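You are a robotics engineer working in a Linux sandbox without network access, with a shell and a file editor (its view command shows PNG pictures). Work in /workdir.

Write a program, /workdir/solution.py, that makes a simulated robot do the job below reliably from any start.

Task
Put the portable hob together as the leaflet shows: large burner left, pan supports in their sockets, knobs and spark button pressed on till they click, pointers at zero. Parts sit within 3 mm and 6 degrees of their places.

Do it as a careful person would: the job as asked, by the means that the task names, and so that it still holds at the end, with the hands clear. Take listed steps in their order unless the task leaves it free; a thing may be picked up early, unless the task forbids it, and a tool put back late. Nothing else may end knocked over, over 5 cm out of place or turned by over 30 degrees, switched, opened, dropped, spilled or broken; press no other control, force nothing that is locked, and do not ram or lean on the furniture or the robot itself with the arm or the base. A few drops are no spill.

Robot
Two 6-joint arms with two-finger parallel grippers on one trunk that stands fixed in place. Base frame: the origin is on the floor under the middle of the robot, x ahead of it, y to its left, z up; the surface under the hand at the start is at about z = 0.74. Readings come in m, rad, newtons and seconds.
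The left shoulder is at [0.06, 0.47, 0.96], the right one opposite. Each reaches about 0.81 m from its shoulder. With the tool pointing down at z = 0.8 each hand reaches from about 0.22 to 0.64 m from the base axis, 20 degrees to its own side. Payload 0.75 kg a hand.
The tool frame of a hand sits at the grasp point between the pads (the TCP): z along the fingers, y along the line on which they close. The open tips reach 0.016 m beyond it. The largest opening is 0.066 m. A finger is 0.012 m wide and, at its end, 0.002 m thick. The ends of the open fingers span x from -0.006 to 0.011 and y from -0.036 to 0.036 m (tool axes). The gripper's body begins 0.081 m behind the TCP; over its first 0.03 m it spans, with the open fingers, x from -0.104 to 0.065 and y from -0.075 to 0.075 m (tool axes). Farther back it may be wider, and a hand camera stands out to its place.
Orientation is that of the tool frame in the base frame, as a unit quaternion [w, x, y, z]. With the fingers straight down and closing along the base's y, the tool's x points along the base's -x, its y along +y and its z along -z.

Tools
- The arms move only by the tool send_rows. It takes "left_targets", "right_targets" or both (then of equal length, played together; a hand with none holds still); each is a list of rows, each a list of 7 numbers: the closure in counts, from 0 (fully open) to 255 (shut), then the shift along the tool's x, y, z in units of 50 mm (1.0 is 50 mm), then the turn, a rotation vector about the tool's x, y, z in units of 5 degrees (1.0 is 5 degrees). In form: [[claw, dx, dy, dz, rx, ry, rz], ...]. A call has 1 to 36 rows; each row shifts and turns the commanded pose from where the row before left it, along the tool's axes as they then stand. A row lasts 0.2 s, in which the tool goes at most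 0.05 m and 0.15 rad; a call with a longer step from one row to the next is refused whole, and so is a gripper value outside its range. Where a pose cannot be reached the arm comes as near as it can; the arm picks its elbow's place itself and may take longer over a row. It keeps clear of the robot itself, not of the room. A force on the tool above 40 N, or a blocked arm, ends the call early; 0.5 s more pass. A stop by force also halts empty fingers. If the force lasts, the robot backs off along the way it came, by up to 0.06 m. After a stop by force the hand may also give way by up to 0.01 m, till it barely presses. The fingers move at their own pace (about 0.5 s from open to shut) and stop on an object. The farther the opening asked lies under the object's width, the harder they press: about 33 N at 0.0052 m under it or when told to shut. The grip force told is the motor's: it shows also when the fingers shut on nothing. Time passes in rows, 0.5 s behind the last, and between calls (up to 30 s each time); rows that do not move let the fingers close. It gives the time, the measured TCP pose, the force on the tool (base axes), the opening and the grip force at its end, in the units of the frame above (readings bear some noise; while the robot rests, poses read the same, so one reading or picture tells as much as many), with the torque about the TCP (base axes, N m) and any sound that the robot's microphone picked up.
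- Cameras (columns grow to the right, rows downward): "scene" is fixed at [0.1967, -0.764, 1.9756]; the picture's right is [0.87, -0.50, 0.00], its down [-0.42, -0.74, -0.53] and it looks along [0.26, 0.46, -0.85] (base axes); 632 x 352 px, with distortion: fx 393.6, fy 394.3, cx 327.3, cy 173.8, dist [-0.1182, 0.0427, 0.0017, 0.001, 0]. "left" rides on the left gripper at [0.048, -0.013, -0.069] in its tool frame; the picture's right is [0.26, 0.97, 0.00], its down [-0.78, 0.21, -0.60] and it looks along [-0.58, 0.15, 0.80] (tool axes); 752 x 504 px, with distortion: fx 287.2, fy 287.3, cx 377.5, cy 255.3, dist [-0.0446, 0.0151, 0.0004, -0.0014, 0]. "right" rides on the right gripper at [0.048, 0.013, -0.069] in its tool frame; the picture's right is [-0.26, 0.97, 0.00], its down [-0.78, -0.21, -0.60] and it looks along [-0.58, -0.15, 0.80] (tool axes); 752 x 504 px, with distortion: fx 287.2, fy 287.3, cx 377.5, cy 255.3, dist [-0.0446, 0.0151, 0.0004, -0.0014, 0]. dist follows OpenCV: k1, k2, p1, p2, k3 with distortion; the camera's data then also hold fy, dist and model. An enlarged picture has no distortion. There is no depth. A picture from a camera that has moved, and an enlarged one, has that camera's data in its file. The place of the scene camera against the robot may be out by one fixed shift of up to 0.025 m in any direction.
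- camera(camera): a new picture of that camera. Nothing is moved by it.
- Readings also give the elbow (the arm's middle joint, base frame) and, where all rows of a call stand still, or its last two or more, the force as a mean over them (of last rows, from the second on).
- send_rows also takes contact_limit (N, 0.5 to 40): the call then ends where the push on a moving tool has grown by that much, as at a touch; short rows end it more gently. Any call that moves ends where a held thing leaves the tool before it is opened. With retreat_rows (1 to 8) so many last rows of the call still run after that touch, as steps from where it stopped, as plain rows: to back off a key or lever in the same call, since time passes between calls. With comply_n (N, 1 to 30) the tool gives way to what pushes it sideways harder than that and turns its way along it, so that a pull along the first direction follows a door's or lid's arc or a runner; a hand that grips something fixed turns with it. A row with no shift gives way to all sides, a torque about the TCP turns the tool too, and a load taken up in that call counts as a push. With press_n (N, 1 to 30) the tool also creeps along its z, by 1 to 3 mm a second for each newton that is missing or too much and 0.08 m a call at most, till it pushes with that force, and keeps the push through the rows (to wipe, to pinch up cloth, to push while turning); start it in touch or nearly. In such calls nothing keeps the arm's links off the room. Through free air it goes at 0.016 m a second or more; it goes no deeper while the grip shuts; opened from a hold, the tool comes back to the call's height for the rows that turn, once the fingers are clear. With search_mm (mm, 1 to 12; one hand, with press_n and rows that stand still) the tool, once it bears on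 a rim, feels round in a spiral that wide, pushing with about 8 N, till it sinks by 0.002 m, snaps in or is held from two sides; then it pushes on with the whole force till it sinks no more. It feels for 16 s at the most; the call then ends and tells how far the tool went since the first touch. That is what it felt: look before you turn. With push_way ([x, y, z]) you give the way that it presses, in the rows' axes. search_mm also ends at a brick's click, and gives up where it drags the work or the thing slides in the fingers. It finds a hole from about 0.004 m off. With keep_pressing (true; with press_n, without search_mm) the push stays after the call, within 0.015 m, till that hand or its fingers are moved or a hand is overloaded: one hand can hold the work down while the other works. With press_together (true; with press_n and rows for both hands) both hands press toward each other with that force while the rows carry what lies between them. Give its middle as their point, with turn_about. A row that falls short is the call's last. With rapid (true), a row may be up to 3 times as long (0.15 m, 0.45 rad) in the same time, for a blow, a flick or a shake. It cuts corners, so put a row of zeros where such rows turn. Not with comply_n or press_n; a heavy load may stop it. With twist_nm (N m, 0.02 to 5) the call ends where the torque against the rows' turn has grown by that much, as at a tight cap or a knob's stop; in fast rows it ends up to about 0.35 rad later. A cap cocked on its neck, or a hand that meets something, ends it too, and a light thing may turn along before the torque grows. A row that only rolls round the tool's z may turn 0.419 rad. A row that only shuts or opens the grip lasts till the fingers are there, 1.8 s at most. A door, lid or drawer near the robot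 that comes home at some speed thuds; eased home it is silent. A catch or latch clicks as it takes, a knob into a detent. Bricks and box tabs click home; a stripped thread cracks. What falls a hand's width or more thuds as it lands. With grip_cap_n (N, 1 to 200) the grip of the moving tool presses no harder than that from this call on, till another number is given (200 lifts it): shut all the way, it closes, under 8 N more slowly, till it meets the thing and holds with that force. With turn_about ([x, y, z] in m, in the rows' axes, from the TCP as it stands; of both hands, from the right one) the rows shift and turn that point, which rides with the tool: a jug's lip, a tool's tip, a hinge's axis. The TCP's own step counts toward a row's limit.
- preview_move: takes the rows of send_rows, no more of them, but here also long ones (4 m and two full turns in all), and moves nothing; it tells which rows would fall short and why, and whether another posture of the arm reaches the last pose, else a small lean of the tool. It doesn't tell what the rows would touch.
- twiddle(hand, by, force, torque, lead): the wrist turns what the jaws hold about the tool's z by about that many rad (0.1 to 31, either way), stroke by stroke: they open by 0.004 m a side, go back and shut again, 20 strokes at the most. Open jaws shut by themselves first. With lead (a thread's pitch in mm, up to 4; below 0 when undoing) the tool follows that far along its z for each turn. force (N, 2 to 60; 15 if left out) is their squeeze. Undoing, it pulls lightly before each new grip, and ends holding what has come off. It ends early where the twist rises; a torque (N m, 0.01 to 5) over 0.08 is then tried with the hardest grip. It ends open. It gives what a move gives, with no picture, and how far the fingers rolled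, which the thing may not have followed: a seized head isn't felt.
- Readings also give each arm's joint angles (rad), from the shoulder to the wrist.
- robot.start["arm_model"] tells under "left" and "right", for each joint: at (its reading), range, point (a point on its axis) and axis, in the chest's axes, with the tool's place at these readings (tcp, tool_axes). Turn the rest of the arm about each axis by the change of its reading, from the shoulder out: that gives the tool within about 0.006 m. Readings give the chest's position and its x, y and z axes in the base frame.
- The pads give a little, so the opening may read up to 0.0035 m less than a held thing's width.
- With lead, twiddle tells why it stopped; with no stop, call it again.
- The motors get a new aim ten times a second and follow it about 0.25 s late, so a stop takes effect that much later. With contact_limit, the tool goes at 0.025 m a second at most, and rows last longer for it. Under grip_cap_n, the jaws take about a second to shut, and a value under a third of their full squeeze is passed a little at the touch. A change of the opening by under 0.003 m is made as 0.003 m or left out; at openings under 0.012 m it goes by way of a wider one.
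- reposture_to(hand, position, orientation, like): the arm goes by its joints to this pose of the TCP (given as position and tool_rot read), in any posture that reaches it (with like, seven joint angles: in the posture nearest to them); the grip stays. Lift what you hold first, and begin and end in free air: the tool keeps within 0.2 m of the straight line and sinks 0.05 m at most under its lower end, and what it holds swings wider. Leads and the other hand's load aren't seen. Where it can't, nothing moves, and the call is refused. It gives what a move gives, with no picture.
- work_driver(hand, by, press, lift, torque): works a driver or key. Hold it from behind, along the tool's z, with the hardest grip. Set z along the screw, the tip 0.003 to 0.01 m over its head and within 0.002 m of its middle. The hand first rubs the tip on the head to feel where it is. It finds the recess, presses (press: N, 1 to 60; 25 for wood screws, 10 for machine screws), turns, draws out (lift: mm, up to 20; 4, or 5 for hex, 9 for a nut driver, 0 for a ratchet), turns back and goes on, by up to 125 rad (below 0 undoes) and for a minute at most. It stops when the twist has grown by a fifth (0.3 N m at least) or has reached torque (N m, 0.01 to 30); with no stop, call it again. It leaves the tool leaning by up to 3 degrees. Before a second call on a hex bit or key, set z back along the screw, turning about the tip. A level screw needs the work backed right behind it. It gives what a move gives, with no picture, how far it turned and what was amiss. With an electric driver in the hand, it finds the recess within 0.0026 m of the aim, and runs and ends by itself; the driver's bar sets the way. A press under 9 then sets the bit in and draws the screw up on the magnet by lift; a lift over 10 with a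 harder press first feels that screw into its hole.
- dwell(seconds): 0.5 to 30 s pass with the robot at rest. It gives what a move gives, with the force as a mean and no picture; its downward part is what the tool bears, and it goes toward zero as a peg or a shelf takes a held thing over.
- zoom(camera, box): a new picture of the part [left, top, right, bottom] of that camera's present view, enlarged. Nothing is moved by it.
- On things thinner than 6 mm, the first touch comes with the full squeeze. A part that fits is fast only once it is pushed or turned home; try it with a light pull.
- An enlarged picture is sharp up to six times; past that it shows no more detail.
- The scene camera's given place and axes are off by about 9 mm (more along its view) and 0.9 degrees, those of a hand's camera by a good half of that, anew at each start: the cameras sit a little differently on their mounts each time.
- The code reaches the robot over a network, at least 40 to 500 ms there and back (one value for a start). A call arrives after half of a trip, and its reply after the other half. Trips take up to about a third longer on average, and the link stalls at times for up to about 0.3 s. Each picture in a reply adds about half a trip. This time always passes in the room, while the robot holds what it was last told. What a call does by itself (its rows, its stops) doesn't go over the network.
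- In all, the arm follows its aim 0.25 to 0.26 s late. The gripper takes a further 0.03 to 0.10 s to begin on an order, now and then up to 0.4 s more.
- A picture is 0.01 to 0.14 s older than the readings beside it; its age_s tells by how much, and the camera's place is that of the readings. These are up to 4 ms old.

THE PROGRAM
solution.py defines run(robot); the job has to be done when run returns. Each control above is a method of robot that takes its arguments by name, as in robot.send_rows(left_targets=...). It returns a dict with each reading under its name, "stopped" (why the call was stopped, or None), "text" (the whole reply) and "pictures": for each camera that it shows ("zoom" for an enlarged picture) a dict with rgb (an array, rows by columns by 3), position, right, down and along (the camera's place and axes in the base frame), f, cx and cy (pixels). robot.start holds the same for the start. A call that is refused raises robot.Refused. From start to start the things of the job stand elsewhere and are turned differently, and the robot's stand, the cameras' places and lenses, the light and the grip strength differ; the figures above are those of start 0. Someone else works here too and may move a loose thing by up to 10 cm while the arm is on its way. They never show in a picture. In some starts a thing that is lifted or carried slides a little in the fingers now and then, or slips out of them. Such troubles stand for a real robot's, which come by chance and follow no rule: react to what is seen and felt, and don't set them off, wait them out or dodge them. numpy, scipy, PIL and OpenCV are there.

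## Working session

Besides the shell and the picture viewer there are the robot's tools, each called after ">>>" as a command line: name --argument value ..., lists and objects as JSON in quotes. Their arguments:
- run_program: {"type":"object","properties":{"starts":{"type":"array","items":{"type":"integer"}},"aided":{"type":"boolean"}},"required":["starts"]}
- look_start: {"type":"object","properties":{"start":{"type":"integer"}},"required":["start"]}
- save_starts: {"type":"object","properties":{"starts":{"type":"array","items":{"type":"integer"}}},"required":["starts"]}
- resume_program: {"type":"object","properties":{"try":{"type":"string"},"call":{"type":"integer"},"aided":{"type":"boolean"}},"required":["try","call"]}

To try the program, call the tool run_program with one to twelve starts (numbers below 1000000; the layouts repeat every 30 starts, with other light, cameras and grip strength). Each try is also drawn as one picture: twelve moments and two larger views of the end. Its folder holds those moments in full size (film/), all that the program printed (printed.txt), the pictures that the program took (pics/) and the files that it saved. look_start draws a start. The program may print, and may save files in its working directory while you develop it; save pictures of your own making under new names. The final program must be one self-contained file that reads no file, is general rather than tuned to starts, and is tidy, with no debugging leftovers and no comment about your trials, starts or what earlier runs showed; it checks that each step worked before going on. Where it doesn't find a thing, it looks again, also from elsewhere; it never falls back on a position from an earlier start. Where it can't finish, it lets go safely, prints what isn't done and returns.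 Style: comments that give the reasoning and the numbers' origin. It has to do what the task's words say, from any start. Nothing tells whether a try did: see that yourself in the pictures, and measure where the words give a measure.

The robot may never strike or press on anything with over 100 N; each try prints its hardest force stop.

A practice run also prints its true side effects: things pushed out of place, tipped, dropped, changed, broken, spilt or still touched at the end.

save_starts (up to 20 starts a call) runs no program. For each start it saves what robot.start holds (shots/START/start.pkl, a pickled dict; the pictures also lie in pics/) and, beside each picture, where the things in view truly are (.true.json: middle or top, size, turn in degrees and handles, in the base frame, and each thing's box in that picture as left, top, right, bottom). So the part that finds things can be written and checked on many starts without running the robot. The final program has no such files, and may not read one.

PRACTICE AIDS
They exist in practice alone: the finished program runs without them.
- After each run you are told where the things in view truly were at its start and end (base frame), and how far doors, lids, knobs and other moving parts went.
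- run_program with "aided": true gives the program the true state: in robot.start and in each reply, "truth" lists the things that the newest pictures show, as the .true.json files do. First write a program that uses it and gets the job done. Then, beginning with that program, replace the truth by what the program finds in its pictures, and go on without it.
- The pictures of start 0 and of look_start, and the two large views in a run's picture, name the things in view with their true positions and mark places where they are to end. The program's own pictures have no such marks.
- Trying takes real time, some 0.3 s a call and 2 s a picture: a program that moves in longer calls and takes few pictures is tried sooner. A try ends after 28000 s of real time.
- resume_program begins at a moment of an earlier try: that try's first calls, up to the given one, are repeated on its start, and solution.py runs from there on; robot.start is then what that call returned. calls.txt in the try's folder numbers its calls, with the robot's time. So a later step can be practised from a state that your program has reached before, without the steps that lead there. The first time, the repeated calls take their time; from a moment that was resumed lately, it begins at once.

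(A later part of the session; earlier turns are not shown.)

```bash
cd /workdir && cat src/g_job.py
```

```text
# ---------------------------------------------------------------- the job

def offset(seat, pose, kind):
    """How far a pose is from a seat: sideways and upward in mm, and turned in rad."""
    miss = inv(seat) @ pose
    return norm(miss[:2, 3]), miss[2, 3], wrap(yaw_of(miss), 2 * np.pi / kind.symmetry) if kind.symmetry else 0.0


class Job:
    def __init__(self, robot):
        self.room = Room()
        self.arms = [Arm(robot, 'right'), Arm(robot, 'left')]
        self.out = list(self.arms)          # the arms that are not parked
        self.arm = self.arms[0]             # the one that moved last
        self.load = None                    # the part that it holds
        self.picked_at = None               # its joint angles where it took that part
        self.hob_here = None                # the hob as seen since it last travelled

    # -- getting about

    def travel(self, arm, goal):
        """Move an arm, after parking the other: they share the room over the hob."""
        for other in [other for other in self.out if other is not arm]:
            self.park(other)
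        self.out, self.arm, self.hob_here = [arm], arm, None
        arm.follow(self.room.path(arm, goal, self.load), pace=42, gain=0.5)

    def park(self, arm):
        home = shift(330, 0.9 * arm.shoulder[1], TABLE + 290) @ leaning(0, 0.1)
        arm.follow(self.room.path(arm, arm.solve(home)[0]), pace=42)
        self.out.remove(arm)

    def go_over(self, arm, place):
        """Go to a new posture from which the camera looks steeply down on a place. Returns whether there is one."""
        q, steepness = self.room.vantages(arm, place, [250])
        if len(q):
            way = norm(q - arm.q)
            arm.claw = 0.0
            self.travel(arm, q[np.argmax(5 * steepness - 0.3 * way - 9 * (way < 0.5))])
        return len(q) > 0

    # -- seeing

    def calibrate(self, arm):
        """Find the hob, and learn from it how far the arm and its camera are from what they read."""
        room, known = self.room, self.room.hob is not None
        for place in ([room.hob[:3, 3]] if known else []) + list(grid([500, 400], [-60, 100, -220], [HOB_TOP])):
            fit = self.go_over(arm, place) and find_hob(arm.look())
            if fit:
                break
        else:
            raise Setback('the hob is not to be seen')
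        room.hob = room.hob if known else on_table(fit.pose)
        tried = [arm.q]
        for _ in range(16):
            if fit:
                arm.note_hob(fit)
                room.hob = arm.calibrate(room.hob, 0.01 if known else 50)
            if len(arm.sightings) >= 6 and arm.knows_fingertips:
                return
            # Each next view is from the posture least like those before, which tells the errors apart.
            q, _ = room.vantages(arm, apply(room.hob, np.array([-50, 0, 0])), [180, 260], 45)
            novelty = np.min([norm((q - seen) * [3, 3, 3, 1, 2, 1]) for seen in tried], axis=0)
            self.travel(arm, q[np.argmax(novelty - 0.35 * norm(q - arm.q))])
            tried.append(arm.q)
            fit = find_hob(arm.look())
            if fit and not arm.knows_fingertips:
                arm.find_fingertips()
        raise Setback('the %s arm could not be calibrated' % arm.side)

    def see_hob(self, view, place):
        """The hob as this picture shows it round a place on it, which cancels the error left in this posture.

        The wider the search, the more of the hob's outline it takes to be believed.
        """
        room = self.room
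        view = view.behind(room.blinds())
        for start, sigma, support, count in ((self.hob_here, [0.003, 0.003, 0.003, 0.8, 0.8, 0.8], 0.6, 15),
                                             (room.hob, [0.006, 0.006, 0.006, 3, 3, 1.5], 0.6, 15),
                                             (room.hob, [0.006, 0.006, 0.05, 20, 20, 1.5], 0.7, 60)):
            fit = start is not None and Fit(view, hob_outline, start, sigma, start @ place)
            if fit and fit.support > support and fit.count > count:
                self.hob_here = fit.pose
                if fit.count > 60 and norm(((fit.pose - room.hob) @ place)[:2, 3]) > 3.5:      # more than the arm errs
                    room.move_hob(on_table(fit.pose))
                break
        self.hob_here = room.hob if self.hob_here is None else self.hob_here
        return self.hob_here

    def accept(self, part, fit):
        """Take over a new measurement of a part. An outline laid on the wrong place finds a support of 0.3 at most."""
        if fit.support < 0.42 or fit.count < 15:
            part.lose()
            raise Setback('it is not where it was expected')
        part.pose = fit.pose

    def see_held(self, goal):
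        """Measure the held part and the hob in one picture. Returns the goal in the base frame, and whether the part was made out."""
        arm, part, hob = self.arm, self.load, self.room.hob
        if not part.kind.fills(arm.opening):
            raise Setback('it has slipped out of the fingers')
        part.pose = arm.grip @ arm.held
        view = arm.look(np.vstack([apply(part.pose, part.kind.hull()), apply(hob @ goal, ring_points(80, 0, 12))]))
        fit = locate_held(view.behind([(hob, hob_hides)]), part.kind, part.pose, arm.grip, self.hob_here is None)
        made_out = fit.support > 0.3 and fit.count > 15
        if made_out:
            part.pose, arm.held = fit.pose, inv(arm.grip) @ fit.pose
        return self.see_hob(view, goal) @ goal, made_out

    def is_seated(self, part):
        """Whether a part that stands free is in its seat, well within the task's 3 mm and 6 degrees.

        Glare or hidden edges can spoil one picture, so it takes three, from different sides, to say no.
        """
        room, kind = self.room, part.kind
        if part.pose is None or offset(room.hob @ part.seat, part.pose, kind)[0] > 15:
            return False
        for again in (False, True, True):
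            if again:
                self.go_over(self.arm, part.pose[:3, 3])
            view = self.arm.look(apply(part.pose, ring_points(85, 0, 12)))
            seat = self.see_hob(view, part.seat) @ part.seat
            view = room.before(view, part)
            start = seat @ turn(2, yaw_of(inv(seat) @ part.pose))
            snug, free = locate(view, kind, start, 1.2, 0.3, 0.003), locate(view, kind, start, 4, 3, 0.03)
            aside, _, turned = offset(seat, snug.pose, kind)
            fits = snug.support > max(0.55, free.support - 0.25) and snug.count > 20
            if fits and aside < 2.7 and abs(turned) < 5 * DEG and (part.clicked or not kind.clicks):
                part.pose = room.hob @ part.seat @ inv(seat) @ snug.pose
                return True
        self.accept(part, snug if fits else free)
        return False

    def take_stock(self, view):
        """Give each part that is missing a place, if the picture shows one of its kind that is not accounted for.

        Caps are plain discs, which many things resemble. They come last, when the others block the sight.
        """
        room = self.room
        for kind in sorted(dict.fromkeys(part.kind for part in room.parts), key=lambda kind: isinstance(kind, Cap)):
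            missing = [part for part in room.parts if part.kind is kind and part.pose is None]
            for level in sorted({BOARD - 2, HOB_TOP} | {HOB_TOP + p.seat[2, 3] for p in missing if p.seat[2, 3] > 10}) if missing else ():
                fits = spot(room.before(view), kind, level)
                for fit in sorted(fits, key=lambda fit: -fit.support):
                    place = apply(inv(room.hob), fit.pose[:3, 3])
                    rivals = [other for other in room.others(None) if other.kind is kind or not other.fitted]
                    taken = any(norm((other.pose - fit.pose)[:2, 3]) < 20 for other in rivals)
                    if missing and not taken and over_hob(place) == (level > BOARD) and place[0] < LEAFLET_X + 40:
                        missing.pop(0).pose = shift(0, 0, max(-place[2], 0) * (level > BOARD)) @ upright(fit.pose)

    def search(self, wanted, near=None):
        """Look over the table till those parts are found: first near a place, or else beside the hob."""
        room = self.room
        cells = grid(np.arange(-220, 141, 30), np.arange(-540, 541, 30), [0.0])
        beside = ~over_hob(cells)
        cells = apply(room.hob, cells + np.outer(beside, (BOARD - HOB_TOP) * UP))
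        apart = norm(cells[:, None] - cells)
        if near is None:
            hope = np.where(beside & (apart[~beside].min(axis=0) < 290) & (np.abs(cells[:, 1] - room.hob[1, 3]) > 200), 1, 0.05)
        else:
            hope = 0.01 + np.exp(-(norm((cells - near)[:, :2]) / 110) ** 2)
        for _ in range(24):
            if all(part.pose is not None for part in wanted):
                break
            nearest = np.argmin([norm(cells - arm.shoulder) for arm in self.arms], axis=0)
            at_work = np.array([arm in self.out for arm in self.arms])
            best = np.argmax((apart < 100) @ hope * (1 + 2 * at_work[nearest]))
            arm = self.arms[nearest[best]]
            q, _ = room.vantages(arm, cells[best], [260, 320])
            hope[apart[best] < 50] *= 0.5
            if len(q):
                seen = in_sight(arm.camera_at(q), cells)
                choice = np.argmax(seen @ hope * (1 - 0.04 * norm(q - arm.q)))
                hope[seen[choice]] *= 0.15
                arm.claw = 0.0
                self.travel(arm, q[choice])
                self.take_stock(arm.look())

    # -- handling

    def route(self, part):
        """The next move for a part: the arm, the goal in the hob's frame, and the grip there and at the part.

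        If no arm can take it straight to its seat, it is first put down where one can.
        """
        room, kind = self.room, part.kind

        def best(source, goal):
            return min(((*room.plan(arm, part, source, room.hob @ goal), arm, goal) for arm in self.arms), key=lambda way: way[0])

        ways = [best(part.pose, part.seat)]
        if ways[0][0] > 7:
            for stop in room.stops(part):
                cost, *way = best(part.pose, stop)
                if np.isfinite(cost):
                    ways.append((cost + best(room.hob @ stop, part.seat)[0], *way))
        cost, *way = min(ways, key=lambda way: way[0])
        if not np.isfinite(cost):
            part.lose()             # it may have been seen amiss
            raise Setback('no arm can take it to its seat')
        return way

    def pick(self, arm, part, hold):
        """Come down on a part in steps, measuring it on the way, and lift it out of what it stands in."""
        kind, planned = part.kind, part.pose[:3, 3]

        def grip(gap):
            """The grip pose, drawn back till the fingertips are that far over the part."""
            T = upright(part.pose) @ hold
            back = -T[:3, 2] if kind.approach is None else -kind.approach
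            return T if gap is None else shift(back * (gap + kind.height - kind.grip_height) / back[2]) @ T

        arm.claw = claw_for(kind.opening)
        for gap, aside, depth in ((28, 8, 3), (10, 2, 2)):
            self.travel(arm, arm.reach(grip(gap)))
            view = arm.look(apply(part.pose, ring_points(kind.radius + 2 * aside + 12, kind.height / 2, 12)))
            self.accept(part, locate(self.room.before(view, part), kind, upright(part.pose), aside, depth))
            if norm(part.pose[:3, 3] - planned) > 12:
                raise Setback('it has moved')
        for gap, within in ((6, [4, 1.8, 7]), (None, [2.5, 1.8, 2.2])):
            for _ in range(4):
                if np.all(np.abs((inv(grip(gap)) @ arm.grip)[:3, 3]) < within):
                    break
                arm.follow([arm.reach(grip(gap))], pace=6)
        held = inv(arm.grip) @ part.pose
        arm.held = shift(0, -apply(held, hold[:3, 3])[1], 0) @ held          # the fingers centre it as they close
        self.load, self.picked_at, arm.sounds = part, arm.q, ''
        arm.set_opening(0)
        if not kind.fills(arm.opening):
            raise Setback('the fingers did not close on it')
        self.lift(kind.entry + 12)

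    def lift(self, height):
        self.arm.follow([self.arm.aim(self.arm.grip[:3, 3] + height * UP)], pace=7, gain=0.3)

    def place(self, goal):
        """Lower the held part into its goal and see that it is in.

        It comes down in steps, so that the shoulder's friction always pulls the same way. The first
        step into the guide is 8 mm, which bears on a rim with 10 N if the part has missed.
        """
        arm, part, kind = self.arm, self.load, self.load.kind
        home = -kind.entry - 2

        def over(gap):
            return arm.reach(shift(0, 0, kind.entry + gap) @ seat @ inv(arm.held), arm.held[:3, 3])

        seat = self.room.hob @ goal
        for _ in range(6):
            self.travel(arm, over(26))
            for gap in (15, 7, None):
                seat, made_out = self.see_held(goal)
                if gap:
                    arm.follow([over(gap)])
            if not made_out:
                raise Setback('it has shifted too far in the fingers')
            depth = max(home, -8)
            arm.follow([over(2), over(depth)], pace=4, gain=0)
            for patience in (2, 1, 0):
                seat, made_out = self.see_held(goal)
                aside, above, _ = offset(seat, part.pose, kind)
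                down = made_out and above < (2.5 if depth > home else max(2.5, kind.entry / 2))
                if 'snap' in arm.sounds or down and aside < (1.8 if patience else 2.5):
                    return
                if not (patience and made_out and aside < 3 and (down or above < kind.entry - 2.5)):
                    break
                depth = home
                arm.follow([over(home)], pace=4, gain=np.array([0.6, 0.6, 0]))
            self.lift(kind.entry + 16 - above)
        raise Setback('it does not go in')

    def press(self):
        """Bear down harder and harder till the part snaps onto its spindle; push fits take up to 30 N."""
        arm, start = self.arm, self.arm.q
        for force in (9, 16, 24, 31):
            if 'snap' in arm.sounds or arm.push(start, force):
                break
        arm.follow([arm.q], gain=0)

    def release(self):
        """Open the fingers and draw them back clear of the part."""
        arm, kind = self.arm, self.load.kind
        self.load.clicked = 'snap' in arm.sounds
        self.load = arm.held = None
        arm.set_opening(kind.opening)
        back = -arm.grip[:3, 2] if kind.approach is None else -kind.approach
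        rise = kind.height - kind.grip_height + 24
        arm.follow([arm.aim(arm.grip[:3, 3] + back * rise / back[2])], pace=8, gain=0.3)

    def move(self, part):
        """One leg of a part's way to its seat."""
        start, end, arm, goal = self.route(part)
        self.pick(arm, part, start)
        self.place(goal @ end @ inv(start))
        if part.kind.clicks and goal is part.seat:
            self.press()
        self.release()

    def recover(self):
        """After a setback, free the hand. What it still holds goes back to where it came from, unless it has clicked on."""
        arm, part = self.arm, self.load
        if part is None:
            return
        clicked = 'snap' in arm.sounds
        if part.kind.fills(arm.opening) and not clicked:
            self.lift(part.kind.entry + 12)
            self.travel(arm, arm.raised(self.picked_at, part.kind.entry + 12))
            arm.follow([self.picked_at], pace=5)
        part.pose = arm.grip @ arm.held
        if not clicked:
            part.lose()
        self.release()

    # -- the whole

    def install(self, part):
        """Bring a part into its seat, starting afresh after each setback."""
        part.fitted = False
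        for _ in range(14):
            try:
                self.recover()
                if part.pose is None:
                    self.search([part], part.lost_at)
                part.fitted = self.is_seated(part)
                if part.fitted:
                    return
                if part.pose is not None:
                    self.move(part)
            except Setback as setback:
                print('%s: %s' % (part.name, setback))
        raise Setback('the %s could not be fitted' % part.name)

    def prepare(self):
        for arm in self.arms:
            arm.restart()
        for arm in self.arms:
            self.calibrate(arm)
        self.search(self.room.parts)

    def review(self):
        """Later steps may have knocked what was fitted before: see to all that lies open on top once more."""
        for side in (LEFT, RIGHT):
            on_top = [part for part in self.room.parts if part.kind.on_top and (part.seat[1, 3] >= 0) == (side > 0)]
            for part in on_top:
                place = part.pose[:3, 3]
                self.go_over(min(self.arms, key=lambda arm: norm(place - arm.shoulder)), place)
                self.install(part)

    def finish(self):
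        """Let go, and take the hands clear."""
        self.recover()
        for arm in list(self.out):
            arm.claw = 0.0
            self.park(arm)


def run(robot):
    job = Job(robot)
    try:
        job.prepare()
        for part in job.room.parts:
            job.install(part)
        job.review()
    except (Setback, robot.Refused) as trouble:
        print('Giving up: %s' % trouble)
    for _ in range(3):
        try:
            job.finish()
            break
        except (Setback, robot.Refused) as trouble:
            print('Taking the hands clear: %s' % trouble)
    missing = [part.name for part in job.room.parts if not part.fitted]
    print('Not fitted: ' + ', '.join(missing) if missing else 'The hob is put together.')
```

```bash
cd /workdir && cat src/a_geom.py src/b_view.py src/c_hob.py
```

```text
import copy
from functools import partial

import cv2
import numpy as np
from scipy import ndimage
from scipy.optimize import least_squares
from scipy.spatial.transform import Rotation

DEG = np.pi / 180
UP = np.array([0.0, 0.0, 1.0])
FULL_OPENING = 66.0


# ---------------------------------------------------------------- geometry
# Lengths are in mm, angles in rad, poses are 4 x 4 matrices (or stacks of them).

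def shift(x, y=None, z=None):
    """A translation, given as one vector or as three numbers."""
    v = np.asarray(x, float) if y is None else np.stack(np.broadcast_arrays(x, y, z), -1)
    T = np.tile(np.eye(4), v.shape[:-1] + (1, 1))
    T[..., :3, 3] = v
    return T


def turn(axis, angle):
    """A rotation about the coordinate axis 0, 1 or 2."""
    i, j = (axis + 1) % 3, (axis + 2) % 3
    T = np.tile(np.eye(4), np.shape(angle) + (1, 1))
    T[..., i, i] = T[..., j, j] = np.cos(angle)
    T[..., j, i] = np.sin(angle)
    T[..., i, j] = -np.sin(angle)
    return T


def pose_of(x):
    """The pose with rotation vector x[:3] and translation x[3:]."""
    T = shift(x[..., 3:])
    T[..., :3, :3] = Rotation.from_rotvec(x[..., :3]).as_matrix()
    return T


def vector_of(T):
    """The inverse of pose_of."""
    return np.concatenate([Rotation.from_matrix(T[..., :3, :3]).as_rotvec(), T[..., :3, 3]], -1)


def inv(T):
    return np.linalg.inv(T)


def apply(T, X):
    return X @ np.swapaxes(T[..., :3, :3], -1, -2) + (T[..., None, :3, 3] if T.ndim > 2 else T[:3, 3])


def norm(v):
    return np.linalg.norm(v, axis=-1)


def unit(v):
    return v / np.maximum(norm(v), 1e-9)[..., None]


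def wrap(angle, period=2 * np.pi):
    return (angle + period / 2) % period - period / 2


def yaw_of(T):
    return np.arctan2(T[..., 1, 0], T[..., 0, 0])


def tilt_of(T):
    return np.arccos(np.clip(T[..., 2, 2], -1, 1))


def upright(T):
    """The same place and heading, without tilt."""
    return shift(T[..., :3, 3]) @ turn(2, yaw_of(T))


def leaning(azimuth, lean, roll=0.0):
    """Fingers down, leaning toward the azimuth. Roll 0 puts the camera on the side the hand comes from."""
    return turn(2, azimuth) @ turn(1, np.pi - lean) @ turn(2, roll)


def grid(*axes):
    return np.stack(np.meshgrid(*axes, indexing='ij'), -1).reshape(-1, len(axes))


def ring_points(radius, z, count):
    a = np.arange(count) * 2 * np.pi / count
    return np.c_[radius * np.cos(a), radius * np.sin(a), np.full(count, z)]


# ---------------------------------------------------------------- outlines and pictures
# An outline is an array with one row per edge point: place (3), tangent (3), contrast (1).
# Contrast +1: as the camera sees it, the picture is darker to the left of the tangent (inside a
# loop that runs anticlockwise); -1: lighter there; 0: either.

def circle(radius, z, contrast=0, count=48, centre=(0, 0)):
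    X = ring_points(radius, z, count)
    return np.c_[X + [*centre, 0], np.cross(UP, X) / radius, np.full(count, contrast)]


def line(a, b, contrast=0, count=4, inset=0.2):
    a, b = np.array(a, float), np.array(b, float)
    s = np.linspace(inset, 1 - inset, count)[:, None]
    return np.c_[a + s * (b - a), np.tile(unit(b - a), (count, 1)), np.full(count, contrast)]


def polygon(corners, z, contrast, count=4):
    ends = [[x, y, z] for x, y in corners]
    return np.vstack([line(a, b, contrast, count) for a, b in zip(ends, ends[1:] + ends[:1])])


def facing(rim, eye, taper=0.0):
    """Which points of a level circle on a cylinder or a cone are on the side that faces the eye."""
    return np.sum((np.cross(rim[:, 3:6], UP) + taper * UP) * (eye - rim[:, :3]), axis=1) > 0


def drum(radius, bottom, top, eye, contrast=0, count=48, centre=(0, 0)):
    """The silhouette of an upright cylinder: the near half of its foot, the far half of its top."""
    rim = circle(radius, top, contrast, count, centre)
    rim[facing(rim, eye), 2] = bottom
    return rim


def moved(T, outline):
    return np.c_[apply(T, outline[:, :3]), outline[:, 3:6] @ T[:3, :3].T, outline[:, 6]]


def prism(radius, bottom, top):
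    """A cylinder as a convex solid: rows (n, d) with n . x <= d inside."""
    sides = np.c_[ring_points(1, 0, 16), np.full(16, radius)]
    return np.vstack([sides, [0, 0, 1, top], [0, 0, -1, -bottom]])


def hidden_by(solid, eye, X):
    """Which points the convex solid hides from the eye."""
    rate = (X - eye) @ solid[:, :3].T
    meet = (solid[:, 3] - solid[:, :3] @ eye) / np.where(np.abs(rate) < 1e-9, 1e-9, rate)
    enter = np.where(rate <= -1e-9, meet, 0).max(-1)
    leave = np.where(rate > -1e-9, meet, 1).min(-1)
    return np.maximum(enter, 0) < np.minimum(leave, 1)


def slope_of(rgb, blur):
    """The gradient of the colour that changes most, scaled to length 1 at clear edges and 0 in the grain."""
    smooth = cv2.GaussianBlur(rgb, (0, 0), blur)
    g = np.stack([cv2.Sobel(smooth, cv2.CV_32F, 1, 0), cv2.Sobel(smooth, cv2.CV_32F, 0, 1)], -1)
    best = np.argmax(np.sum(g * g, axis=-1), axis=-1)
    step = np.take_along_axis(g, best[..., None, None], axis=2)[:, :, 0] * (blur * 2.5 / 8)    # in grey levels
    return np.float32(step / (norm(step) + 15)[..., None])


class View:
    """An undistorted picture, the pose of its camera and the things that block its sight."""

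    def __init__(self, picture, camera, blinds=()):
        self.rgb = picture['rgb'].astype(np.float32)
        self.f = picture['f']
        self.centre = np.array([picture['cx'], picture['cy']]) - 0.5   # pixel 0 has its middle at 0.5
        self.camera, self.eye = camera, camera[:3, 3]
        self.blinds = list(blinds)                                     # pairs of a pose and hides(eye, points)
        self.slopes = {}

    def behind(self, blinds):
        """The same view with more things in the way."""
        view = copy.copy(self)
        view.blinds = self.blinds + blinds
        return view

    def project(self, X):
        c = (X - self.eye) @ self.camera[:3, :3]
        return c[..., :2] / np.maximum(c[..., 2:], 1e-3) * self.f + self.centre

    def rays(self, pixels):
        return np.c_[(pixels - self.centre) / self.f, np.ones(len(pixels))] @ self.camera[:3, :3].T

    def on_level(self, pixels, z):
        rays = self.rays(pixels)
        return self.eye + rays * ((z - self.eye[2]) / np.minimum(rays[:, 2:], -1e-3))

    def scale(self, X):
        """Pixels per mm at a place."""
        return self.f / max((X - self.eye) @ self.camera[:3, 2], 1.0)

    def sees(self, X):
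        u = self.project(X)
        seen = np.all((u > 3) & (u < np.array(self.rgb.shape[1::-1]) - 4), axis=-1)
        for T, hides in self.blinds:
            back = inv(T)
            seen &= ~hides(apply(back, self.eye), apply(back, X))
        return seen

    def sample(self, pixels, image=None):
        image = self.rgb if image is None else image
        flat = np.clip(pixels, -9, 9999).reshape(-1, pixels.shape[-2], 2).astype(np.float32)
        found = cv2.remap(image, flat, None, cv2.INTER_LINEAR, borderMode=cv2.BORDER_REPLICATE)
        return found.reshape(pixels.shape[:-1] + image.shape[2:])

    def colours(self, X):
        """The colours at those of the points that are in sight."""
        X = X[self.sees(X)]
        return self.sample(self.project(X)) if len(X) else np.zeros((0, 3))

    def normals(self, outline):
        """Where an outline lies in the picture, and the direction to the right of each tangent."""
        u = self.project(outline[:, :3])
        t = unit(self.project(outline[:, :3] + 0.01 * outline[:, 3:6]) - u)
        return u, np.c_[-t[:, 1], t[:, 0]]

    def reduced(self, factor):
        """The same view, blurred and shrunk by a factor below 1."""
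        if factor >= 1:
            return self
        rgb = cv2.GaussianBlur(self.rgb, (0, 0), 1 / factor)
        rgb = cv2.warpAffine(rgb, np.diag([factor, factor, 0])[:2], tuple(int(n * factor) for n in rgb.shape[1::-1]))
        cx, cy = self.centre * factor + 0.5
        return View({'rgb': rgb, 'f': self.f * factor, 'cx': cx, 'cy': cy}, self.camera, self.blinds)

    def slope(self, blur):
        blur = max(round(blur * 2) / 2, 1.0)
        if blur not in self.slopes:
            self.slopes[blur] = slope_of(self.rgb, blur)
        return self.slopes[blur]

    def match(self, outline, motions, blur):
        """How well the outline lies on edges of the picture (0 to 1) after each of the motions."""
        _, normal = self.normals(outline)
        g = self.sample(self.project(apply(motions, outline[:, :3])), self.slope(blur))
        along = np.sum(g * normal, axis=-1)
        across = np.abs(g[..., 0] * normal[:, 1] - g[..., 1] * normal[:, 0])
        return np.mean(np.where(outline[:, 6] == 0, np.abs(along), along * outline[:, 6]) - across, axis=1)

    def edges(self, outline, reach):
        """The strongest edge within reach (pixels) across each point: pixel, normal, and whether it is clear."""
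        u, normal = self.normals(outline)
        steps = np.arange(-np.ceil(reach) - 3, np.ceil(reach) + 3.1, 0.5)
        along = np.c_[normal[:, 1], -normal[:, 0]]
        path = u[:, None] + normal[:, None] * steps[:, None]
        profile = sum(self.sample(path + k * along[:, None]) for k in (-1, 0, 1)) / 3
        g = ndimage.gaussian_filter1d(profile, 1.8, axis=1, order=1, mode='nearest') * 2
        contrast = outline[:, 6:]
        g = np.where(contrast == 0, np.sqrt(np.mean(g * g, axis=2)), g.mean(axis=2) * contrast)
        peak = (g[:, 6:-6] >= g[:, 5:-7]) & (g[:, 6:-6] >= g[:, 7:-5])
        k = 6 + np.argmax(g[:, 6:-6] * peak / (1 + (steps[6:-6] / reach) ** 2), axis=1)
        before, top, after = (g[np.arange(len(u)), k + d] for d in (-1, 0, 1))
        offset = steps[k] + 0.25 * (before - after) / np.minimum(before - 2 * top + after, -1e-6)
        clear = (top > 1.5) & (top >= before) & (top >= after)
        return u + normal * offset[:, None], normal, clear


class Fit:
    """The pose of a model that lays its outline on the edges of a picture.

    model(eye) gives the outline in the model's frame. The start pose is trusted as far as sigma says
    (three turns and three shifts in the axes of the frame `about`, by default the model's own), and
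    up to twice as far is searched. `support` is the share of the outline in sight that lies on edges.
    """

    EDGE_NOISE = 0.6   # pixels; neighbouring points share their errors, so more than their scatter

    def __init__(self, view, model, start, sigma, about=None, search=True):
        self.view, self.model = view, model
        self.frame = first = start if about is None else about
        self.in_frame = inv(first) @ start
        self.support, self.count, self.information = 0.0, 0, np.zeros((6, 6))
        if search:
            self._search(2 * np.array(sigma, float))
        for reach in (5, 3, 2, 2):
            self._refine(first, np.array(sigma, float), reach)

    @property
    def pose(self):
        return self.frame @ self.in_frame

    def outline(self):
        outline = moved(self.pose, self.model(apply(inv(self.pose), self.view.eye)))
        return outline[self.view.sees(outline[:, :3])]

    def _rates(self, own, normal):
        """How far points of the frame move across their edges, in pixels, with each turn and shift."""
        to_camera = inv(self.view.camera) @ self.frame
        c = apply(to_camera, own)
        push = np.c_[normal, -np.sum(normal * c[:, :2], axis=1) / c[:, 2]] * (self.view.f / c[:, 2:]) @ to_camera[:3, :3]
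        return np.c_[np.cross(own, push), push]

    def _search(self, span):
        """Coarse to fine: each round tries a grid of up to 2500 poses, evenly spaced in the picture."""
        for _ in range(6):
            outline = self.outline()
            outline = outline[::1 + len(outline) // 160]
            if len(outline) < 12:
                return
            rates = self._rates(apply(inv(self.frame), outline[:, :3]), self.view.normals(outline)[1])
            pixels = span * np.sqrt(np.mean(rates ** 2, axis=0))
            step = 1.5
            while np.prod(2 * np.round(pixels / step) + 1) > 2500:
                step *= 1.1
            counts = np.round(pixels / step).astype(int)
            frames = self.frame @ pose_of(grid(*[np.arange(-n, n + 1) * s / max(n, 1) for s, n in zip(span, counts)]))
            self.frame = frames[np.argmax(self.view.match(outline, frames @ inv(self.frame), 0.7 * step))]
            if step < 2:
                return
            span = span * np.minimum(1, 1.2 * step / np.maximum(pixels, 1e-9))

    def _refine(self, first, sigma, reach):
        view, outline = self.view, self.outline()
        if len(outline) < 12:
            self.support, self.count = 0.0, 0
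            return
        pixel, normal, clear = view.edges(outline, reach)
        own = apply(inv(self.frame), outline[:, :3])
        for _ in range(3):
            miss = np.sum((view.project(apply(self.frame, own)) - pixel) * normal, axis=1)
            J = self._rates(own, normal)
            weight = clear / (1 + (miss / (0.4 * reach)) ** 2) ** 2 / self.EDGE_NOISE ** 2
            self.information = J.T @ (J * weight[:, None])
            gradient = J.T @ (weight * miss) + vector_of(inv(first) @ self.frame) / sigma ** 2
            self.frame = self.frame @ pose_of(-np.linalg.solve(self.information + np.diag(sigma ** -2), gradient))
        self.count = int(np.sum(clear & (np.abs(miss) < 1.0)))
        self.support = self.count / len(outline)


# ---------------------------------------------------------------- the hob
# Its frame lies on its top, midway between the burners, x to the back and y to the left.
# All sizes of the hob and its parts were measured in enlarged pictures.

TABLE = 740.0            # height of the work surface, from the robot's description
BOARD = TABLE + 8        # the boards that the parts lie on
HOB_TOP = TABLE + 57
LEFT, RIGHT = 90.0, -90.0          # y of the burners and of their knobs
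SOCKET = 48.1                      # the sockets lie this far from a burner in x and in y
SPINDLE_X = -120.0
SOCKETS = [(x, y + dy) for y in (LEFT, RIGHT) for x in (SOCKET, -SOCKET) for dy in (SOCKET, -SOCKET)]
HOB_MIDDLE, HOB_HALF = np.array([-23, 0, -30]), np.array([129, 185, 30])           # its body
HOB_COLUMNS = np.array([(0, y, 19, 16) for y in (LEFT, RIGHT)] + [(x, y, 7, 6.5) for x, y in SOCKETS]
                       + [(SPINDLE_X, y, 3, 12) for y in (LEFT, 0, RIGHT)])         # x, y, radius, height
LEAFLET_X, LEAFLET_HALF = 135.0, 330.0       # the leaflet's foot is at least this far back, and within this y
DARK_SPOTS = np.array(SOCKETS + [(-89.7, y) for y in (LEFT, RIGHT)])             # sockets and printed zeros
RED_SPOTS = np.array([(x, y + dy) for y in (LEFT, RIGHT) for x, dy in ((-117.2, 27.15), (-143, 0))])


def on_table(hob):
    """The hob's pose with the height and the level that the table gives it."""
    return shift(hob[0, 3], hob[1, 3], HOB_TOP) @ turn(2, yaw_of(hob))


def over_hob(X):
    """Which points, given in the hob's frame, lie over its top."""
    return np.all(np.abs(X - HOB_MIDDLE)[..., :2] < HOB_HALF[:2], axis=-1)


def hob_hides(eye, X):
    """Which points the hob's body and the burners' bosses hide from the eye."""
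    body = np.c_[np.vstack([np.eye(3), -np.eye(3)]), np.r_[HOB_HALF + HOB_MIDDLE - [0, 0, 5], HOB_HALF - HOB_MIDDLE]]
    bosses = [hidden_by(prism(21, 0, 17), eye - [0, y, 0], X - [0, y, 0]) for y in (LEFT, RIGHT)]
    return np.any([hidden_by(body, eye, X), *bosses], axis=0)


def hob_marks():
    """The printed zero and the two red flames round each spindle."""
    a = np.arange(20) * np.pi / 10
    rounded = np.c_[np.cos(a), np.sin(a)]
    rounded = np.sign(rounded) * np.abs(rounded) ** (2 / 2.6) * [6.25, 4.13]     # a superellipse
    marks = []
    for y in (LEFT, RIGHT):
        marks.append(polygon(rounded + [-89.7, y + 0.4], 0, 1, 1))
        for dy, tip, widest, end, half in ((27.15, -107.9, -119.9, -123.7, 4.4), (0.05, -137.2, -144.4, -147.1, 2.23)):
            marks.append(polygon([(tip, y + dy), (widest, y + dy + half), (end, y + dy), (widest, y + dy - half)], 0, 1))
    return np.vstack(marks)


HOB_MARKS = hob_marks()


def hob_outline(eye):
    bosses = [circle(r, 15.8, contrast, 32, (0, y)) for y in (LEFT, RIGHT) for r, contrast in ((17.5, 0), (11.9, 1))]
    return np.vstack([HOB_MARKS] + bosses + [drum(6.95, 0, 6.45, eye, 1, 32, centre) for centre in SOCKETS])


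def spots_on_white(view):
    """The pixels of small dark and of small red spots on a white ground."""
    grey = view.rgb.mean(axis=2)
    ground = cv2.morphologyEx(cv2.GaussianBlur(grey, (0, 0), 1), cv2.MORPH_CLOSE, np.ones((61, 61)))
    red, green = view.rgb[..., 0], view.rgb[..., 1]
    is_red = (red - green > 0.25 * ground) & (red > 1.5 * green)
    kinds = []
    for mask in ((grey < 0.55 * ground) & ~is_red, is_red):
        _, _, stats, middles = cv2.connectedComponentsWithStats(ndimage.binary_fill_holes(mask).astype(np.uint8))
        spots = []
        for (_, _, width, height, area), middle in zip(stats[1:], middles[1:]):
            if 10 <= area <= 4000 and area > 0.3 * width * height:
                round_it = middle + ring_points(0.5 * max(width, height) + 4, 0, 16)[:, :2]
                colour = np.median(view.sample(round_it), axis=0)
                if colour.min() > max(0.75 * colour.max(), 70):
                    spots.append(middle)
        kinds.append(np.array(spots).reshape(-1, 2))
    return kinds


def find_hob(view):
    """The hob's pose from its pattern of spots, wherever it stands and with a camera some degrees off."""
    dark, red = spots_on_white(view)
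    pixels = np.vstack([dark, red])
    if len(pixels) < 6:
        return None
    seen = view.on_level(pixels, HOB_TOP)[:, :2] @ [1, 1j]
    model = np.vstack([DARK_SPOTS, RED_SPOTS]) @ [1, 1j]
    other_kind = (np.arange(len(model)) < len(DARK_SPOTS))[:, None] != (np.arange(len(seen)) < len(dark))
    # Two pairs of spots fix a turn, a shift and a scale; the other spots vote.
    m, s = np.nonzero(~other_kind)
    i, j = np.triu_indices(len(m), 1)
    apart = np.abs(model[m[j]] - model[m[i]]) > 80
    i, j = i[apart], j[apart]
    factor = (seen[s[j]] - seen[s[i]]) / (model[m[j]] - model[m[i]])
    likely = (np.abs(np.abs(factor) - 1) < 0.25) & (factor.real > 0)       # the knobs face the robot
    if not likely.any():
        return None
    factor, origin = factor[likely], (seen[s[i]] - factor * model[m[i]])[likely]
    misses = np.abs((origin[:, None] + factor[:, None] * model)[..., None] - seen) + 1e3 * other_kind
    best = np.argmax(np.maximum(0, 1 - (misses.min(axis=2) / 14) ** 2).sum(axis=1))
    hit = misses[best].min(axis=1) < 14
    if hit.sum() < 6:
        return None
    spots = np.c_[model.real, model.imag, 3.0 * (np.arange(len(model)) < len(SOCKETS))][hit]
    pixels = pixels[misses[best].argmin(axis=1)][hit]
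    start = shift(origin[best].real, origin[best].imag, HOB_TOP) @ turn(2, np.angle(factor[best]))
    sigma = np.array([0.1, 0.1, 0.3, 50, 50, 30])

    def errors(x):
        return np.r_[(view.project(apply(start @ pose_of(x), spots)) - pixels).ravel(), x / sigma]

    rough = start @ pose_of(least_squares(errors, np.zeros(6), loss='soft_l1', x_scale=sigma).x)
    fit = Fit(view, hob_outline, rough, sigma, search=False)
    return fit if fit.support > 0.5 and fit.count > 80 else None
```

```bash
cd /workdir && cat src/c_parts.py src/d_hand.py
```

```text
# ---------------------------------------------------------------- the parts
# A part's frame lies in the middle of its underside, with z up.

def brightness(colours):
    return float(np.median(colours.max(axis=1))) if len(colours) else np.nan


def tint(colours):
    """The median colour over its strongest channel."""
    colour = np.median(colours, axis=0) + 4 if len(colours) else np.full(3, np.nan)
    return colour / colour.max()


def bar_outline(middle, tangent, width, height, eye):
    """Both silhouette edges of a dark level bar of rectangular section."""
    side = np.cross(tangent, UP)
    right = np.cross(tangent, eye - middle)
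    corner = side * np.sign(np.sum(right * side, axis=1))[:, None] * width / 2 + UP * np.sign(right[:, 2:]) * height / 2
    return np.vstack([np.c_[middle + s * corner, tangent, np.full(len(middle), s)] for s in (1, -1)])


class Kind:
    """A sort of part. The defaults are those of a round one that is pinched across its diameter."""

    symmetry = 0          # 0: round; n: the same after 1/n of a turn
    sharpest = 3.0        # pixels per mm beyond which detail only disturbs the outline
    on_top = True         # whether it still lies open when all is done
    clicks = False        # whether it is pressed home
    entry = 5.0           # how far above its seat it meets what guides it
    sway = 0.2            # how far it may turn in the fingers, as far as a picture can tell
    approach = -UP        # the way the fingers come in; None: along their own length

    def __init__(self, radius, height, grip_height):
        self.radius, self.height, self.grip_height = radius, height, grip_height
        self.key = radius, height                 # the circle (radius, z) by which it is first spotted
        self.width = 2 * radius                   # between the fingers when it is held
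        self.opening = min(self.width + 14, FULL_OPENING)
        self.columns = np.array([[0, 0, radius, height]])

    def hides(self, eye, X):
        return hidden_by(prism(self.radius + 1, 0, self.height + 0.5), eye, X)

    def fills(self, opening):
        """Whether shut fingers at that opening hold it; their pads give by up to 3.5 mm."""
        return max(self.width - 4, 0.6) < opening < self.width + 2

    def grips(self):
        """Grip poses and their costs: a leaning hand reaches farther, and with its camera on top it sees best."""
        lean, roll = grid(np.arange(10, 49, 3) * DEG, [0, np.pi]).T
        poses = shift(0, 0, self.grip_height) @ leaning(0, lean, roll)
        return poses, np.where(roll > 0, np.abs(lean - 0.4), 1 + 8 * lean)

    def hull(self):
        return np.vstack([ring_points(self.radius, self.height / 2, 12), ring_points(self.radius / 2, 0, 6)])


class Liner(Kind):
    entry, approach, on_top = 16.0, None, False

    def __init__(self):
        super().__init__(57.5, 14.0, 7.5)
        self.key, self.width, self.opening = (56.6, 14.0), 2.0, 10.0

    def outline(self, eye):
        floor = circle(44.7, 2, 0, 64)
        rise = (eye[2] - 2) / np.maximum(np.sum(np.cross(floor[:, 3:6], UP) * (eye - floor[:, :3]), axis=1), 1e-3)
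        return np.vstack([circle(57.5, 14, 0, 80), floor[rise > 1.2], circle(19.6, 2, 0, 40)])

    def hides(self, eye, X):
        on_floor = eye + (X - eye) * np.minimum((eye[2] - 2) / (eye[2] - X[:, 2:]), 1)
        return super().hides(eye, X) & (norm(on_floor[:, :2]) > 19) & (X[:, 2] < norm(X[:, :2]).clip(47) - 43)

    def plausible(self, view, T):
        return tint(view.colours(apply(T, ring_points(33, 2, 24)))).min() > 0.7

    def grips(self):
        """Too wide for the hand, it is taken by its wall, which slopes at 47 degrees, 8 mm down from the rim."""
        return shift(-51.1, 0, self.grip_height) @ leaning(0, 43.3 * DEG, np.array([1, -1]) * np.pi / 2), np.zeros(2)

    def hull(self):
        return np.vstack([ring_points(57.5, 12, 24), ring_points(45, 0, 24), ring_points(25, 0, 8)])


class Head(Kind):
    entry, on_top = 16.0, False

    def __init__(self, radius):
        super().__init__(radius, 33.0, 26.5)

    def outline(self, eye):
        return np.vstack([circle(self.radius, 33, 0, 64), circle(self.radius - 3, 33, 0, 48), circle(7.9, 26.4, 1, 32)])

    def plausible(self, view, T):
        floor = view.colours(apply(T, ring_points(12, 27, 12)))
        return tint(floor).min() > 0.7 and brightness(view.colours(apply(T, ring_points(3, 27, 6)))) < 0.75 * brightness(floor)


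class Ring(Kind):
    on_top = False
    sharpest = 1.3        # blurs away the teeth, which are 1.7 mm deep
    sway = 0.004          # the teeth and the bore's wall mimic a tilt

    def __init__(self, radius, bore):
        super().__init__(radius, 16.0, 9.0)
        self.bore, self.key = bore, (radius - 0.8, 16.0)

    def outline(self, eye):
        foot = circle(self.bore + 1, 0, 0, 48)
        foot = foot[norm(foot[:, :2] + (eye[:2] - foot[:, :2]) * 16 / eye[2]) < self.bore - 0.5]       # seen through the bore
        return np.vstack([circle(self.radius - 0.7, 15.5, 0, 72), circle(self.bore + 0.7, 15.5, 0, 48), foot])

    def plausible(self, view, T):
        red, green, blue = tint(view.colours(apply(T, ring_points((self.radius + self.bore) / 2, 16, 24))))
        return red > 0.95 and green > 0.5 and blue < 0.85 * green


class Cap(Kind):
    sway = 0.004          # a disc's silhouette hardly shows a tilt

    def __init__(self, radius):
        super().__init__(radius, 13.0, 7.5)
        self.key = radius, 9.5

    def outline(self, eye):
        return drum(self.radius, 5.3, 10.8, eye, 0, 96)

    def plausible(self, view, T):
        """Dark, grey and smooth: other round things have edges inside."""
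        X = apply(T, np.vstack([ring_points(self.radius * k, 12, 16) for k in (0.15, 0.3, 0.45, 0.6, 0.75)]))
        top, round_it = view.colours(X), view.colours(apply(T, ring_points(self.radius + 10, 0, 24)))
        if not (tint(top).min() > 0.7 and brightness(top) < 0.85 * brightness(round_it)):
            return False
        return np.mean(norm(view.sample(view.project(X[view.sees(X)]), view.slope(1)))) < 0.43


class Support(Kind):
    """Four legs on a circle of 68 mm, a hoop round them, and a prong inward from the top of each."""

    symmetry, entry = 4, 6.5

    def __init__(self):
        super().__init__(71.0, 61.0, 52.0)
        self.key, self.width, self.opening = (68.0, 22.5), 4.7, 18.0
        prongs = np.vstack([ring_points(r, 61, 4) for r in np.linspace(39, 68, 5)])
        self.columns = np.insert(np.vstack([prongs, ring_points(68, 26, 48)]), 2, 4.0, axis=1)

    def hides(self, eye, X):
        return np.zeros(len(X), bool)          # its bars are thin

    def outline(self, eye):
        hoop = circle(67.9, 22.5, 0, 72)
        hoop = hoop[np.abs(hoop[:, :2]).min(axis=1) > 8]
        bars = [bar_outline(hoop[:, :3], hoop[:, 3:6], 6, 6, eye)]
        for out in ring_points(1, 0, 4):
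            prong = line(36 * out + 57.5 * UP, 65 * out + 57.5 * UP, 0, 8, 0.1)
            bars.append(bar_outline(prong[:, :3], prong[:, 3:6], 4.7, 7, eye))
            leg = np.vstack([line(68 * out + a * UP, 68 * out + b * UP, 0, 5, 0.1) for a, b in ((1, 18), (28, 53))])
            right = 2.9 * unit(np.cross(UP, eye - 68 * out))
            if eye[2] < 5 * norm((eye - 68 * out)[:2]):
                bars += [leg + [*(s * right), 0, 0, 0, s] for s in (1, -1)]
        return np.vstack(bars)

    def plausible(self, view, T):
        hoop, inside = (brightness(view.colours(apply(T, ring_points(r, 22.5, 36)))) for r in (68, 57))
        return hoop < 0.85 * inside

    def grips(self):
        """By a prong, near its inner end, where the weight has the least lever."""
        lean, roll = grid(np.arange(0, 31, 5) * DEG, [0, np.pi]).T
        return shift(-44, 0, self.grip_height) @ leaning(0, lean, roll), 2 * np.abs(lean - 0.45) + 0.5 * (roll == 0)

    def hull(self):
        return np.vstack([ring_points(68, 0, 4), ring_points(70, 19.5, 24), ring_points(36, 54, 4)])


class Knob(Kind):
    """A round foot with a bar on top; the white pointer lies along x."""

    symmetry, clicks, entry, sway = 1, True, 12.0, 0.03

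    def __init__(self):
        super().__init__(18.0, 27.4, 17.5)
        self.key, self.width, self.opening = (17.0, 6.5), 11.0, 25.0

    def outline(self, eye):
        foot, shoulder = circle(17.9, 0, 1, 72), circle(16.2, 12.7, 1, 72)
        foot = np.where(facing(foot, eye, 0.13)[:, None], foot, shoulder)
        bar = np.array([[1, 0, 0, 17], [-1, 0, 0, 17], [0, 1, 0, 6.5], [0, -1, 0, 6.5], [0, 0, 1, 28], [0, 0, -1, -13]])
        pointer = polygon([(2, -1.63), (13.7, -1.63), (13.7, 1.63), (2, 1.63)], 27.4, -1, 6)
        return np.vstack([foot[~hidden_by(bar, eye, foot[:, :3])], pointer])

    def plausible(self, view, T):
        foot, round_it = (brightness(view.colours(apply(T, ring_points(r, z, 16)))) for r, z in ((11, 14.7), (28, 0)))
        pointer = view.colours(apply(T, ring_points(9, 27.4, 36)))
        return foot < 0.55 * round_it and pointer.max(initial=0) > 2.5 * foot

    def grips(self):
        """By the bar, which squares it to the hand, with the fingertips just over the foot."""
        lean, roll = grid(np.arange(-30, 31, 5) * DEG, [0, np.pi]).T
        return shift(0, 0, self.grip_height + 5 * np.abs(np.sin(lean))) @ leaning(0, lean, roll), 2 * np.abs(lean)


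class Button(Kind):
    clicks, entry, sway = True, 12.0, 0.004

    def __init__(self):
        super().__init__(9.0, 18.0, 9.0)
        self.key = 9.0, 10.0

    def outline(self, eye):
        return np.vstack([drum(9, 0, 16.2, eye, 0, 48), circle(7.05, 18.2, 0, 24)])

    def plausible(self, view, T):
        """Red, where glare does not whiten it."""
        colours = view.colours(apply(T, np.vstack([ring_points(r, 12, 12) for r in (2, 4, 6, 8)]))) + 4
        return np.sum(colours[:, 1:].max(axis=1) < 0.55 * colours[:, 0]) > 14

    def grips(self):
        lean, roll = grid(np.arange(0, 41, 5) * DEG, [0, np.pi]).T
        return shift(0, 0, self.grip_height) @ leaning(0, lean, roll), lean + 0.5 * (roll == 0)


def locate(view, kind, start, aside, depth=3.0, tilt=0.008):
    """Fit a part that stands about upright; aside, depth and tilt say how well its pose is known."""
    view = view.reduced(kind.sharpest / view.scale(start[:3, 3]))
    return Fit(view, kind.outline, start, [tilt, tilt, 0.05 if kind.symmetry else 1e-4, aside, aside, depth])


def locate_held(view, kind, start, grip, carried):
    """Fit a part in the fingers, where it may have settled a little if it was carried since the last picture.

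    Glare and the hob's edges can fake a larger turn or slide, so that counts only if it fits clearly better.
    """
    view = view.reduced(kind.sharpest / view.scale(start[:3, 3]))

    def fit(turns, shifts, search=True):
        return Fit(view, kind.outline, start, [*np.minimum(turns, kind.sway), *shifts], grip, search)

    best = fit([0.02, 0.01, 0.03], [1, 0.7, 1]) if carried else fit([0.002] * 3, [0.3] * 3, search=False)
    turned = fit([0.05, 0.1, 0.04], [1.5, 1, 1.5])
    best = turned if turned.support > max(best.support + 0.08, 0.6) else best
    if best.support < (0.55 if carried else 0.3):
        slid = fit([0.07, 0.2, 0.04], [4, 1, 4])
        best = slid if slid.support > max(best.support + 0.2, 0.65) else best
    return best


def headings(view, kind, T):
    """The pose turned so that a knob's pointer or a support's prongs lie on those in the picture."""
    if not kind.symmetry:
        return T
    mark = np.array([[6, 0, 27.4], [9, 0, 27.4], [12, 0, 27.4]] if kind.symmetry == 1 else
                    np.vstack([ring_points(r, 60, 4) for r in range(40, 68, 4)]), float)
    turned = T @ turn(2, np.arange(0, 2 * np.pi / kind.symmetry, 1.5 * DEG))
    light = view.sample(view.project(apply(turned, mark))).max(axis=-1).mean(axis=-1)
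    light = ndimage.gaussian_filter1d(light, 2, mode='wrap')
    return turned[np.argmax(light) if kind.symmetry == 1 else np.argmin(light)]


def spot(view, kind, level):
    """All parts of a kind that stand upright at that level: circles of the right size, then checked closely."""
    radius, height = kind.key
    cell, half = 1.5, 280                # the picture is laid flat on the circle's level, 840 mm square
    steps = cell * np.arange(-half, half)
    plane = grid(view.eye[0] + steps, view.eye[1] + steps, [level + height])
    pixels = view.project(plane).reshape(2 * half, 2 * half, 2)
    inside = np.all((pixels > 0) & (pixels < view.rgb.shape[1::-1]), axis=-1)
    gy, gx = np.moveaxis(slope_of(view.sample(pixels), 1.5) * inside[..., None], -1, 0)
    doubled = (gx + 1j * gy) ** 2 / (np.hypot(gx, gy) + 1e-6)     # doubling the angle drops the edge's sign
    reach = np.arange(-int(radius / cell) - 4, int(radius / cell) + 5) * cell
    offset = reach[:, None] + 1j * reach
    bands = (radius - 3.5, radius + 3.5) if kind.symmetry == 4 else (radius,)
    kernel = sum(np.exp(-((np.abs(offset) - band) / 1.5) ** 2) for band in bands)
    kernel = kernel / kernel.sum() * np.exp(2j * np.angle(offset))
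    score = sum(cv2.filter2D(np.float32(part(doubled)), -1, np.float32(part(kernel))) for part in (np.real, np.imag))
    peaks = np.flatnonzero((score > 0.22) & (score == ndimage.maximum_filter(score, int(radius / cell) | 1)))
    fits = []
    for peak in peaks[np.argsort(-score.ravel()[peaks])][:12]:
        T = shift(plane[peak] - height * UP)
        if unit(view.eye - plane[peak])[2] > 0.68 and kind.plausible(view, T):      # flatter views deceive
            fit = locate(view, kind, headings(view, kind, T), 2.5)
            fit = locate(view, kind, headings(view, kind, fit.pose), 1.5) if kind.symmetry else fit
            whole = len(kind.outline(apply(inv(fit.pose), view.eye)))
            sound = fit.support > 0.65 and fit.count > 0.45 * whole and abs(fit.pose[2, 3] - level) < 10
            if sound and kind.plausible(view, fit.pose):
                fits.append(fit)
    return fits


# ---------------------------------------------------------------- the hand
# The grip frame has the tool's axes; its origin is midway between the very ends of the fingers.

def claw_for(opening):
    return float(np.clip(255 * (1 - opening / FULL_OPENING), 0, 255))


def finger_outline(opening):
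    """The edges near both fingertips that the hand's camera sees against the ground."""
    lines = []
    for side in (1, -1):
        front, back = np.array([4.95, side * opening / 2, 0]), np.array([-4.95, side * opening / 2, 0])
        outer = front + [0, side * 2.1, 0]
        chain = [(outer + 24 * np.array([0.203, side * 0.437, -1]), outer), (front, back),
                 (back, back + 30 * np.array([-0.358, side * 0.1, -1]))]
        lines += [line(a, b, side, 16, 0.12) for a, b in chain]
    return np.vstack(lines)


def finger_solids(opening, margin=1.2):
    """Each finger as a wedge, with the block at its root."""
    solids = []
    for side in (1, -1):
        wedge = np.array([[0, 0, 1, 0], [0, -1, -0.1, 0], [0, 1, 0.437, 2.1], [-1, 0, 0.358, 4.95],
                          [1, 0, 0.37, 4.95], [1, 0.47, 0.41, 5.95]])
        root = np.array([[0, 0, 1, -50], [0, -1, -0.1, 0], [0, 1, 0, 45], [-1, 0, 0, 35], [1, 0, 0.2, 13]])
        for planes in (wedge, root):
            planes = np.vstack([planes, [0, 0, -1, 62.0]])          # cut off before the camera
            planes[:, 3] += planes[:, 1] * opening / 2 + margin * norm(planes[:, :3])
            solids.append(planes * [1, side, 1, 1])
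    return solids


def in_sight(cameras, X):
    """Which points a camera sees well: from above, and beyond the open fingers or between them."""
    c = apply(inv(cameras), X)
    across, down = np.abs(c[..., 0] / c[..., 2]), c[..., 1] / c[..., 2]
    free = np.where(down < -0.36, (across < 1.1) & (down > -0.76), (across < 0.2) & (down < 0.6))
    return free & (c[..., 2] > 0) & (cameras[:, None, 2, 3] - X[:, 2] > 0.75 * norm(c))
```

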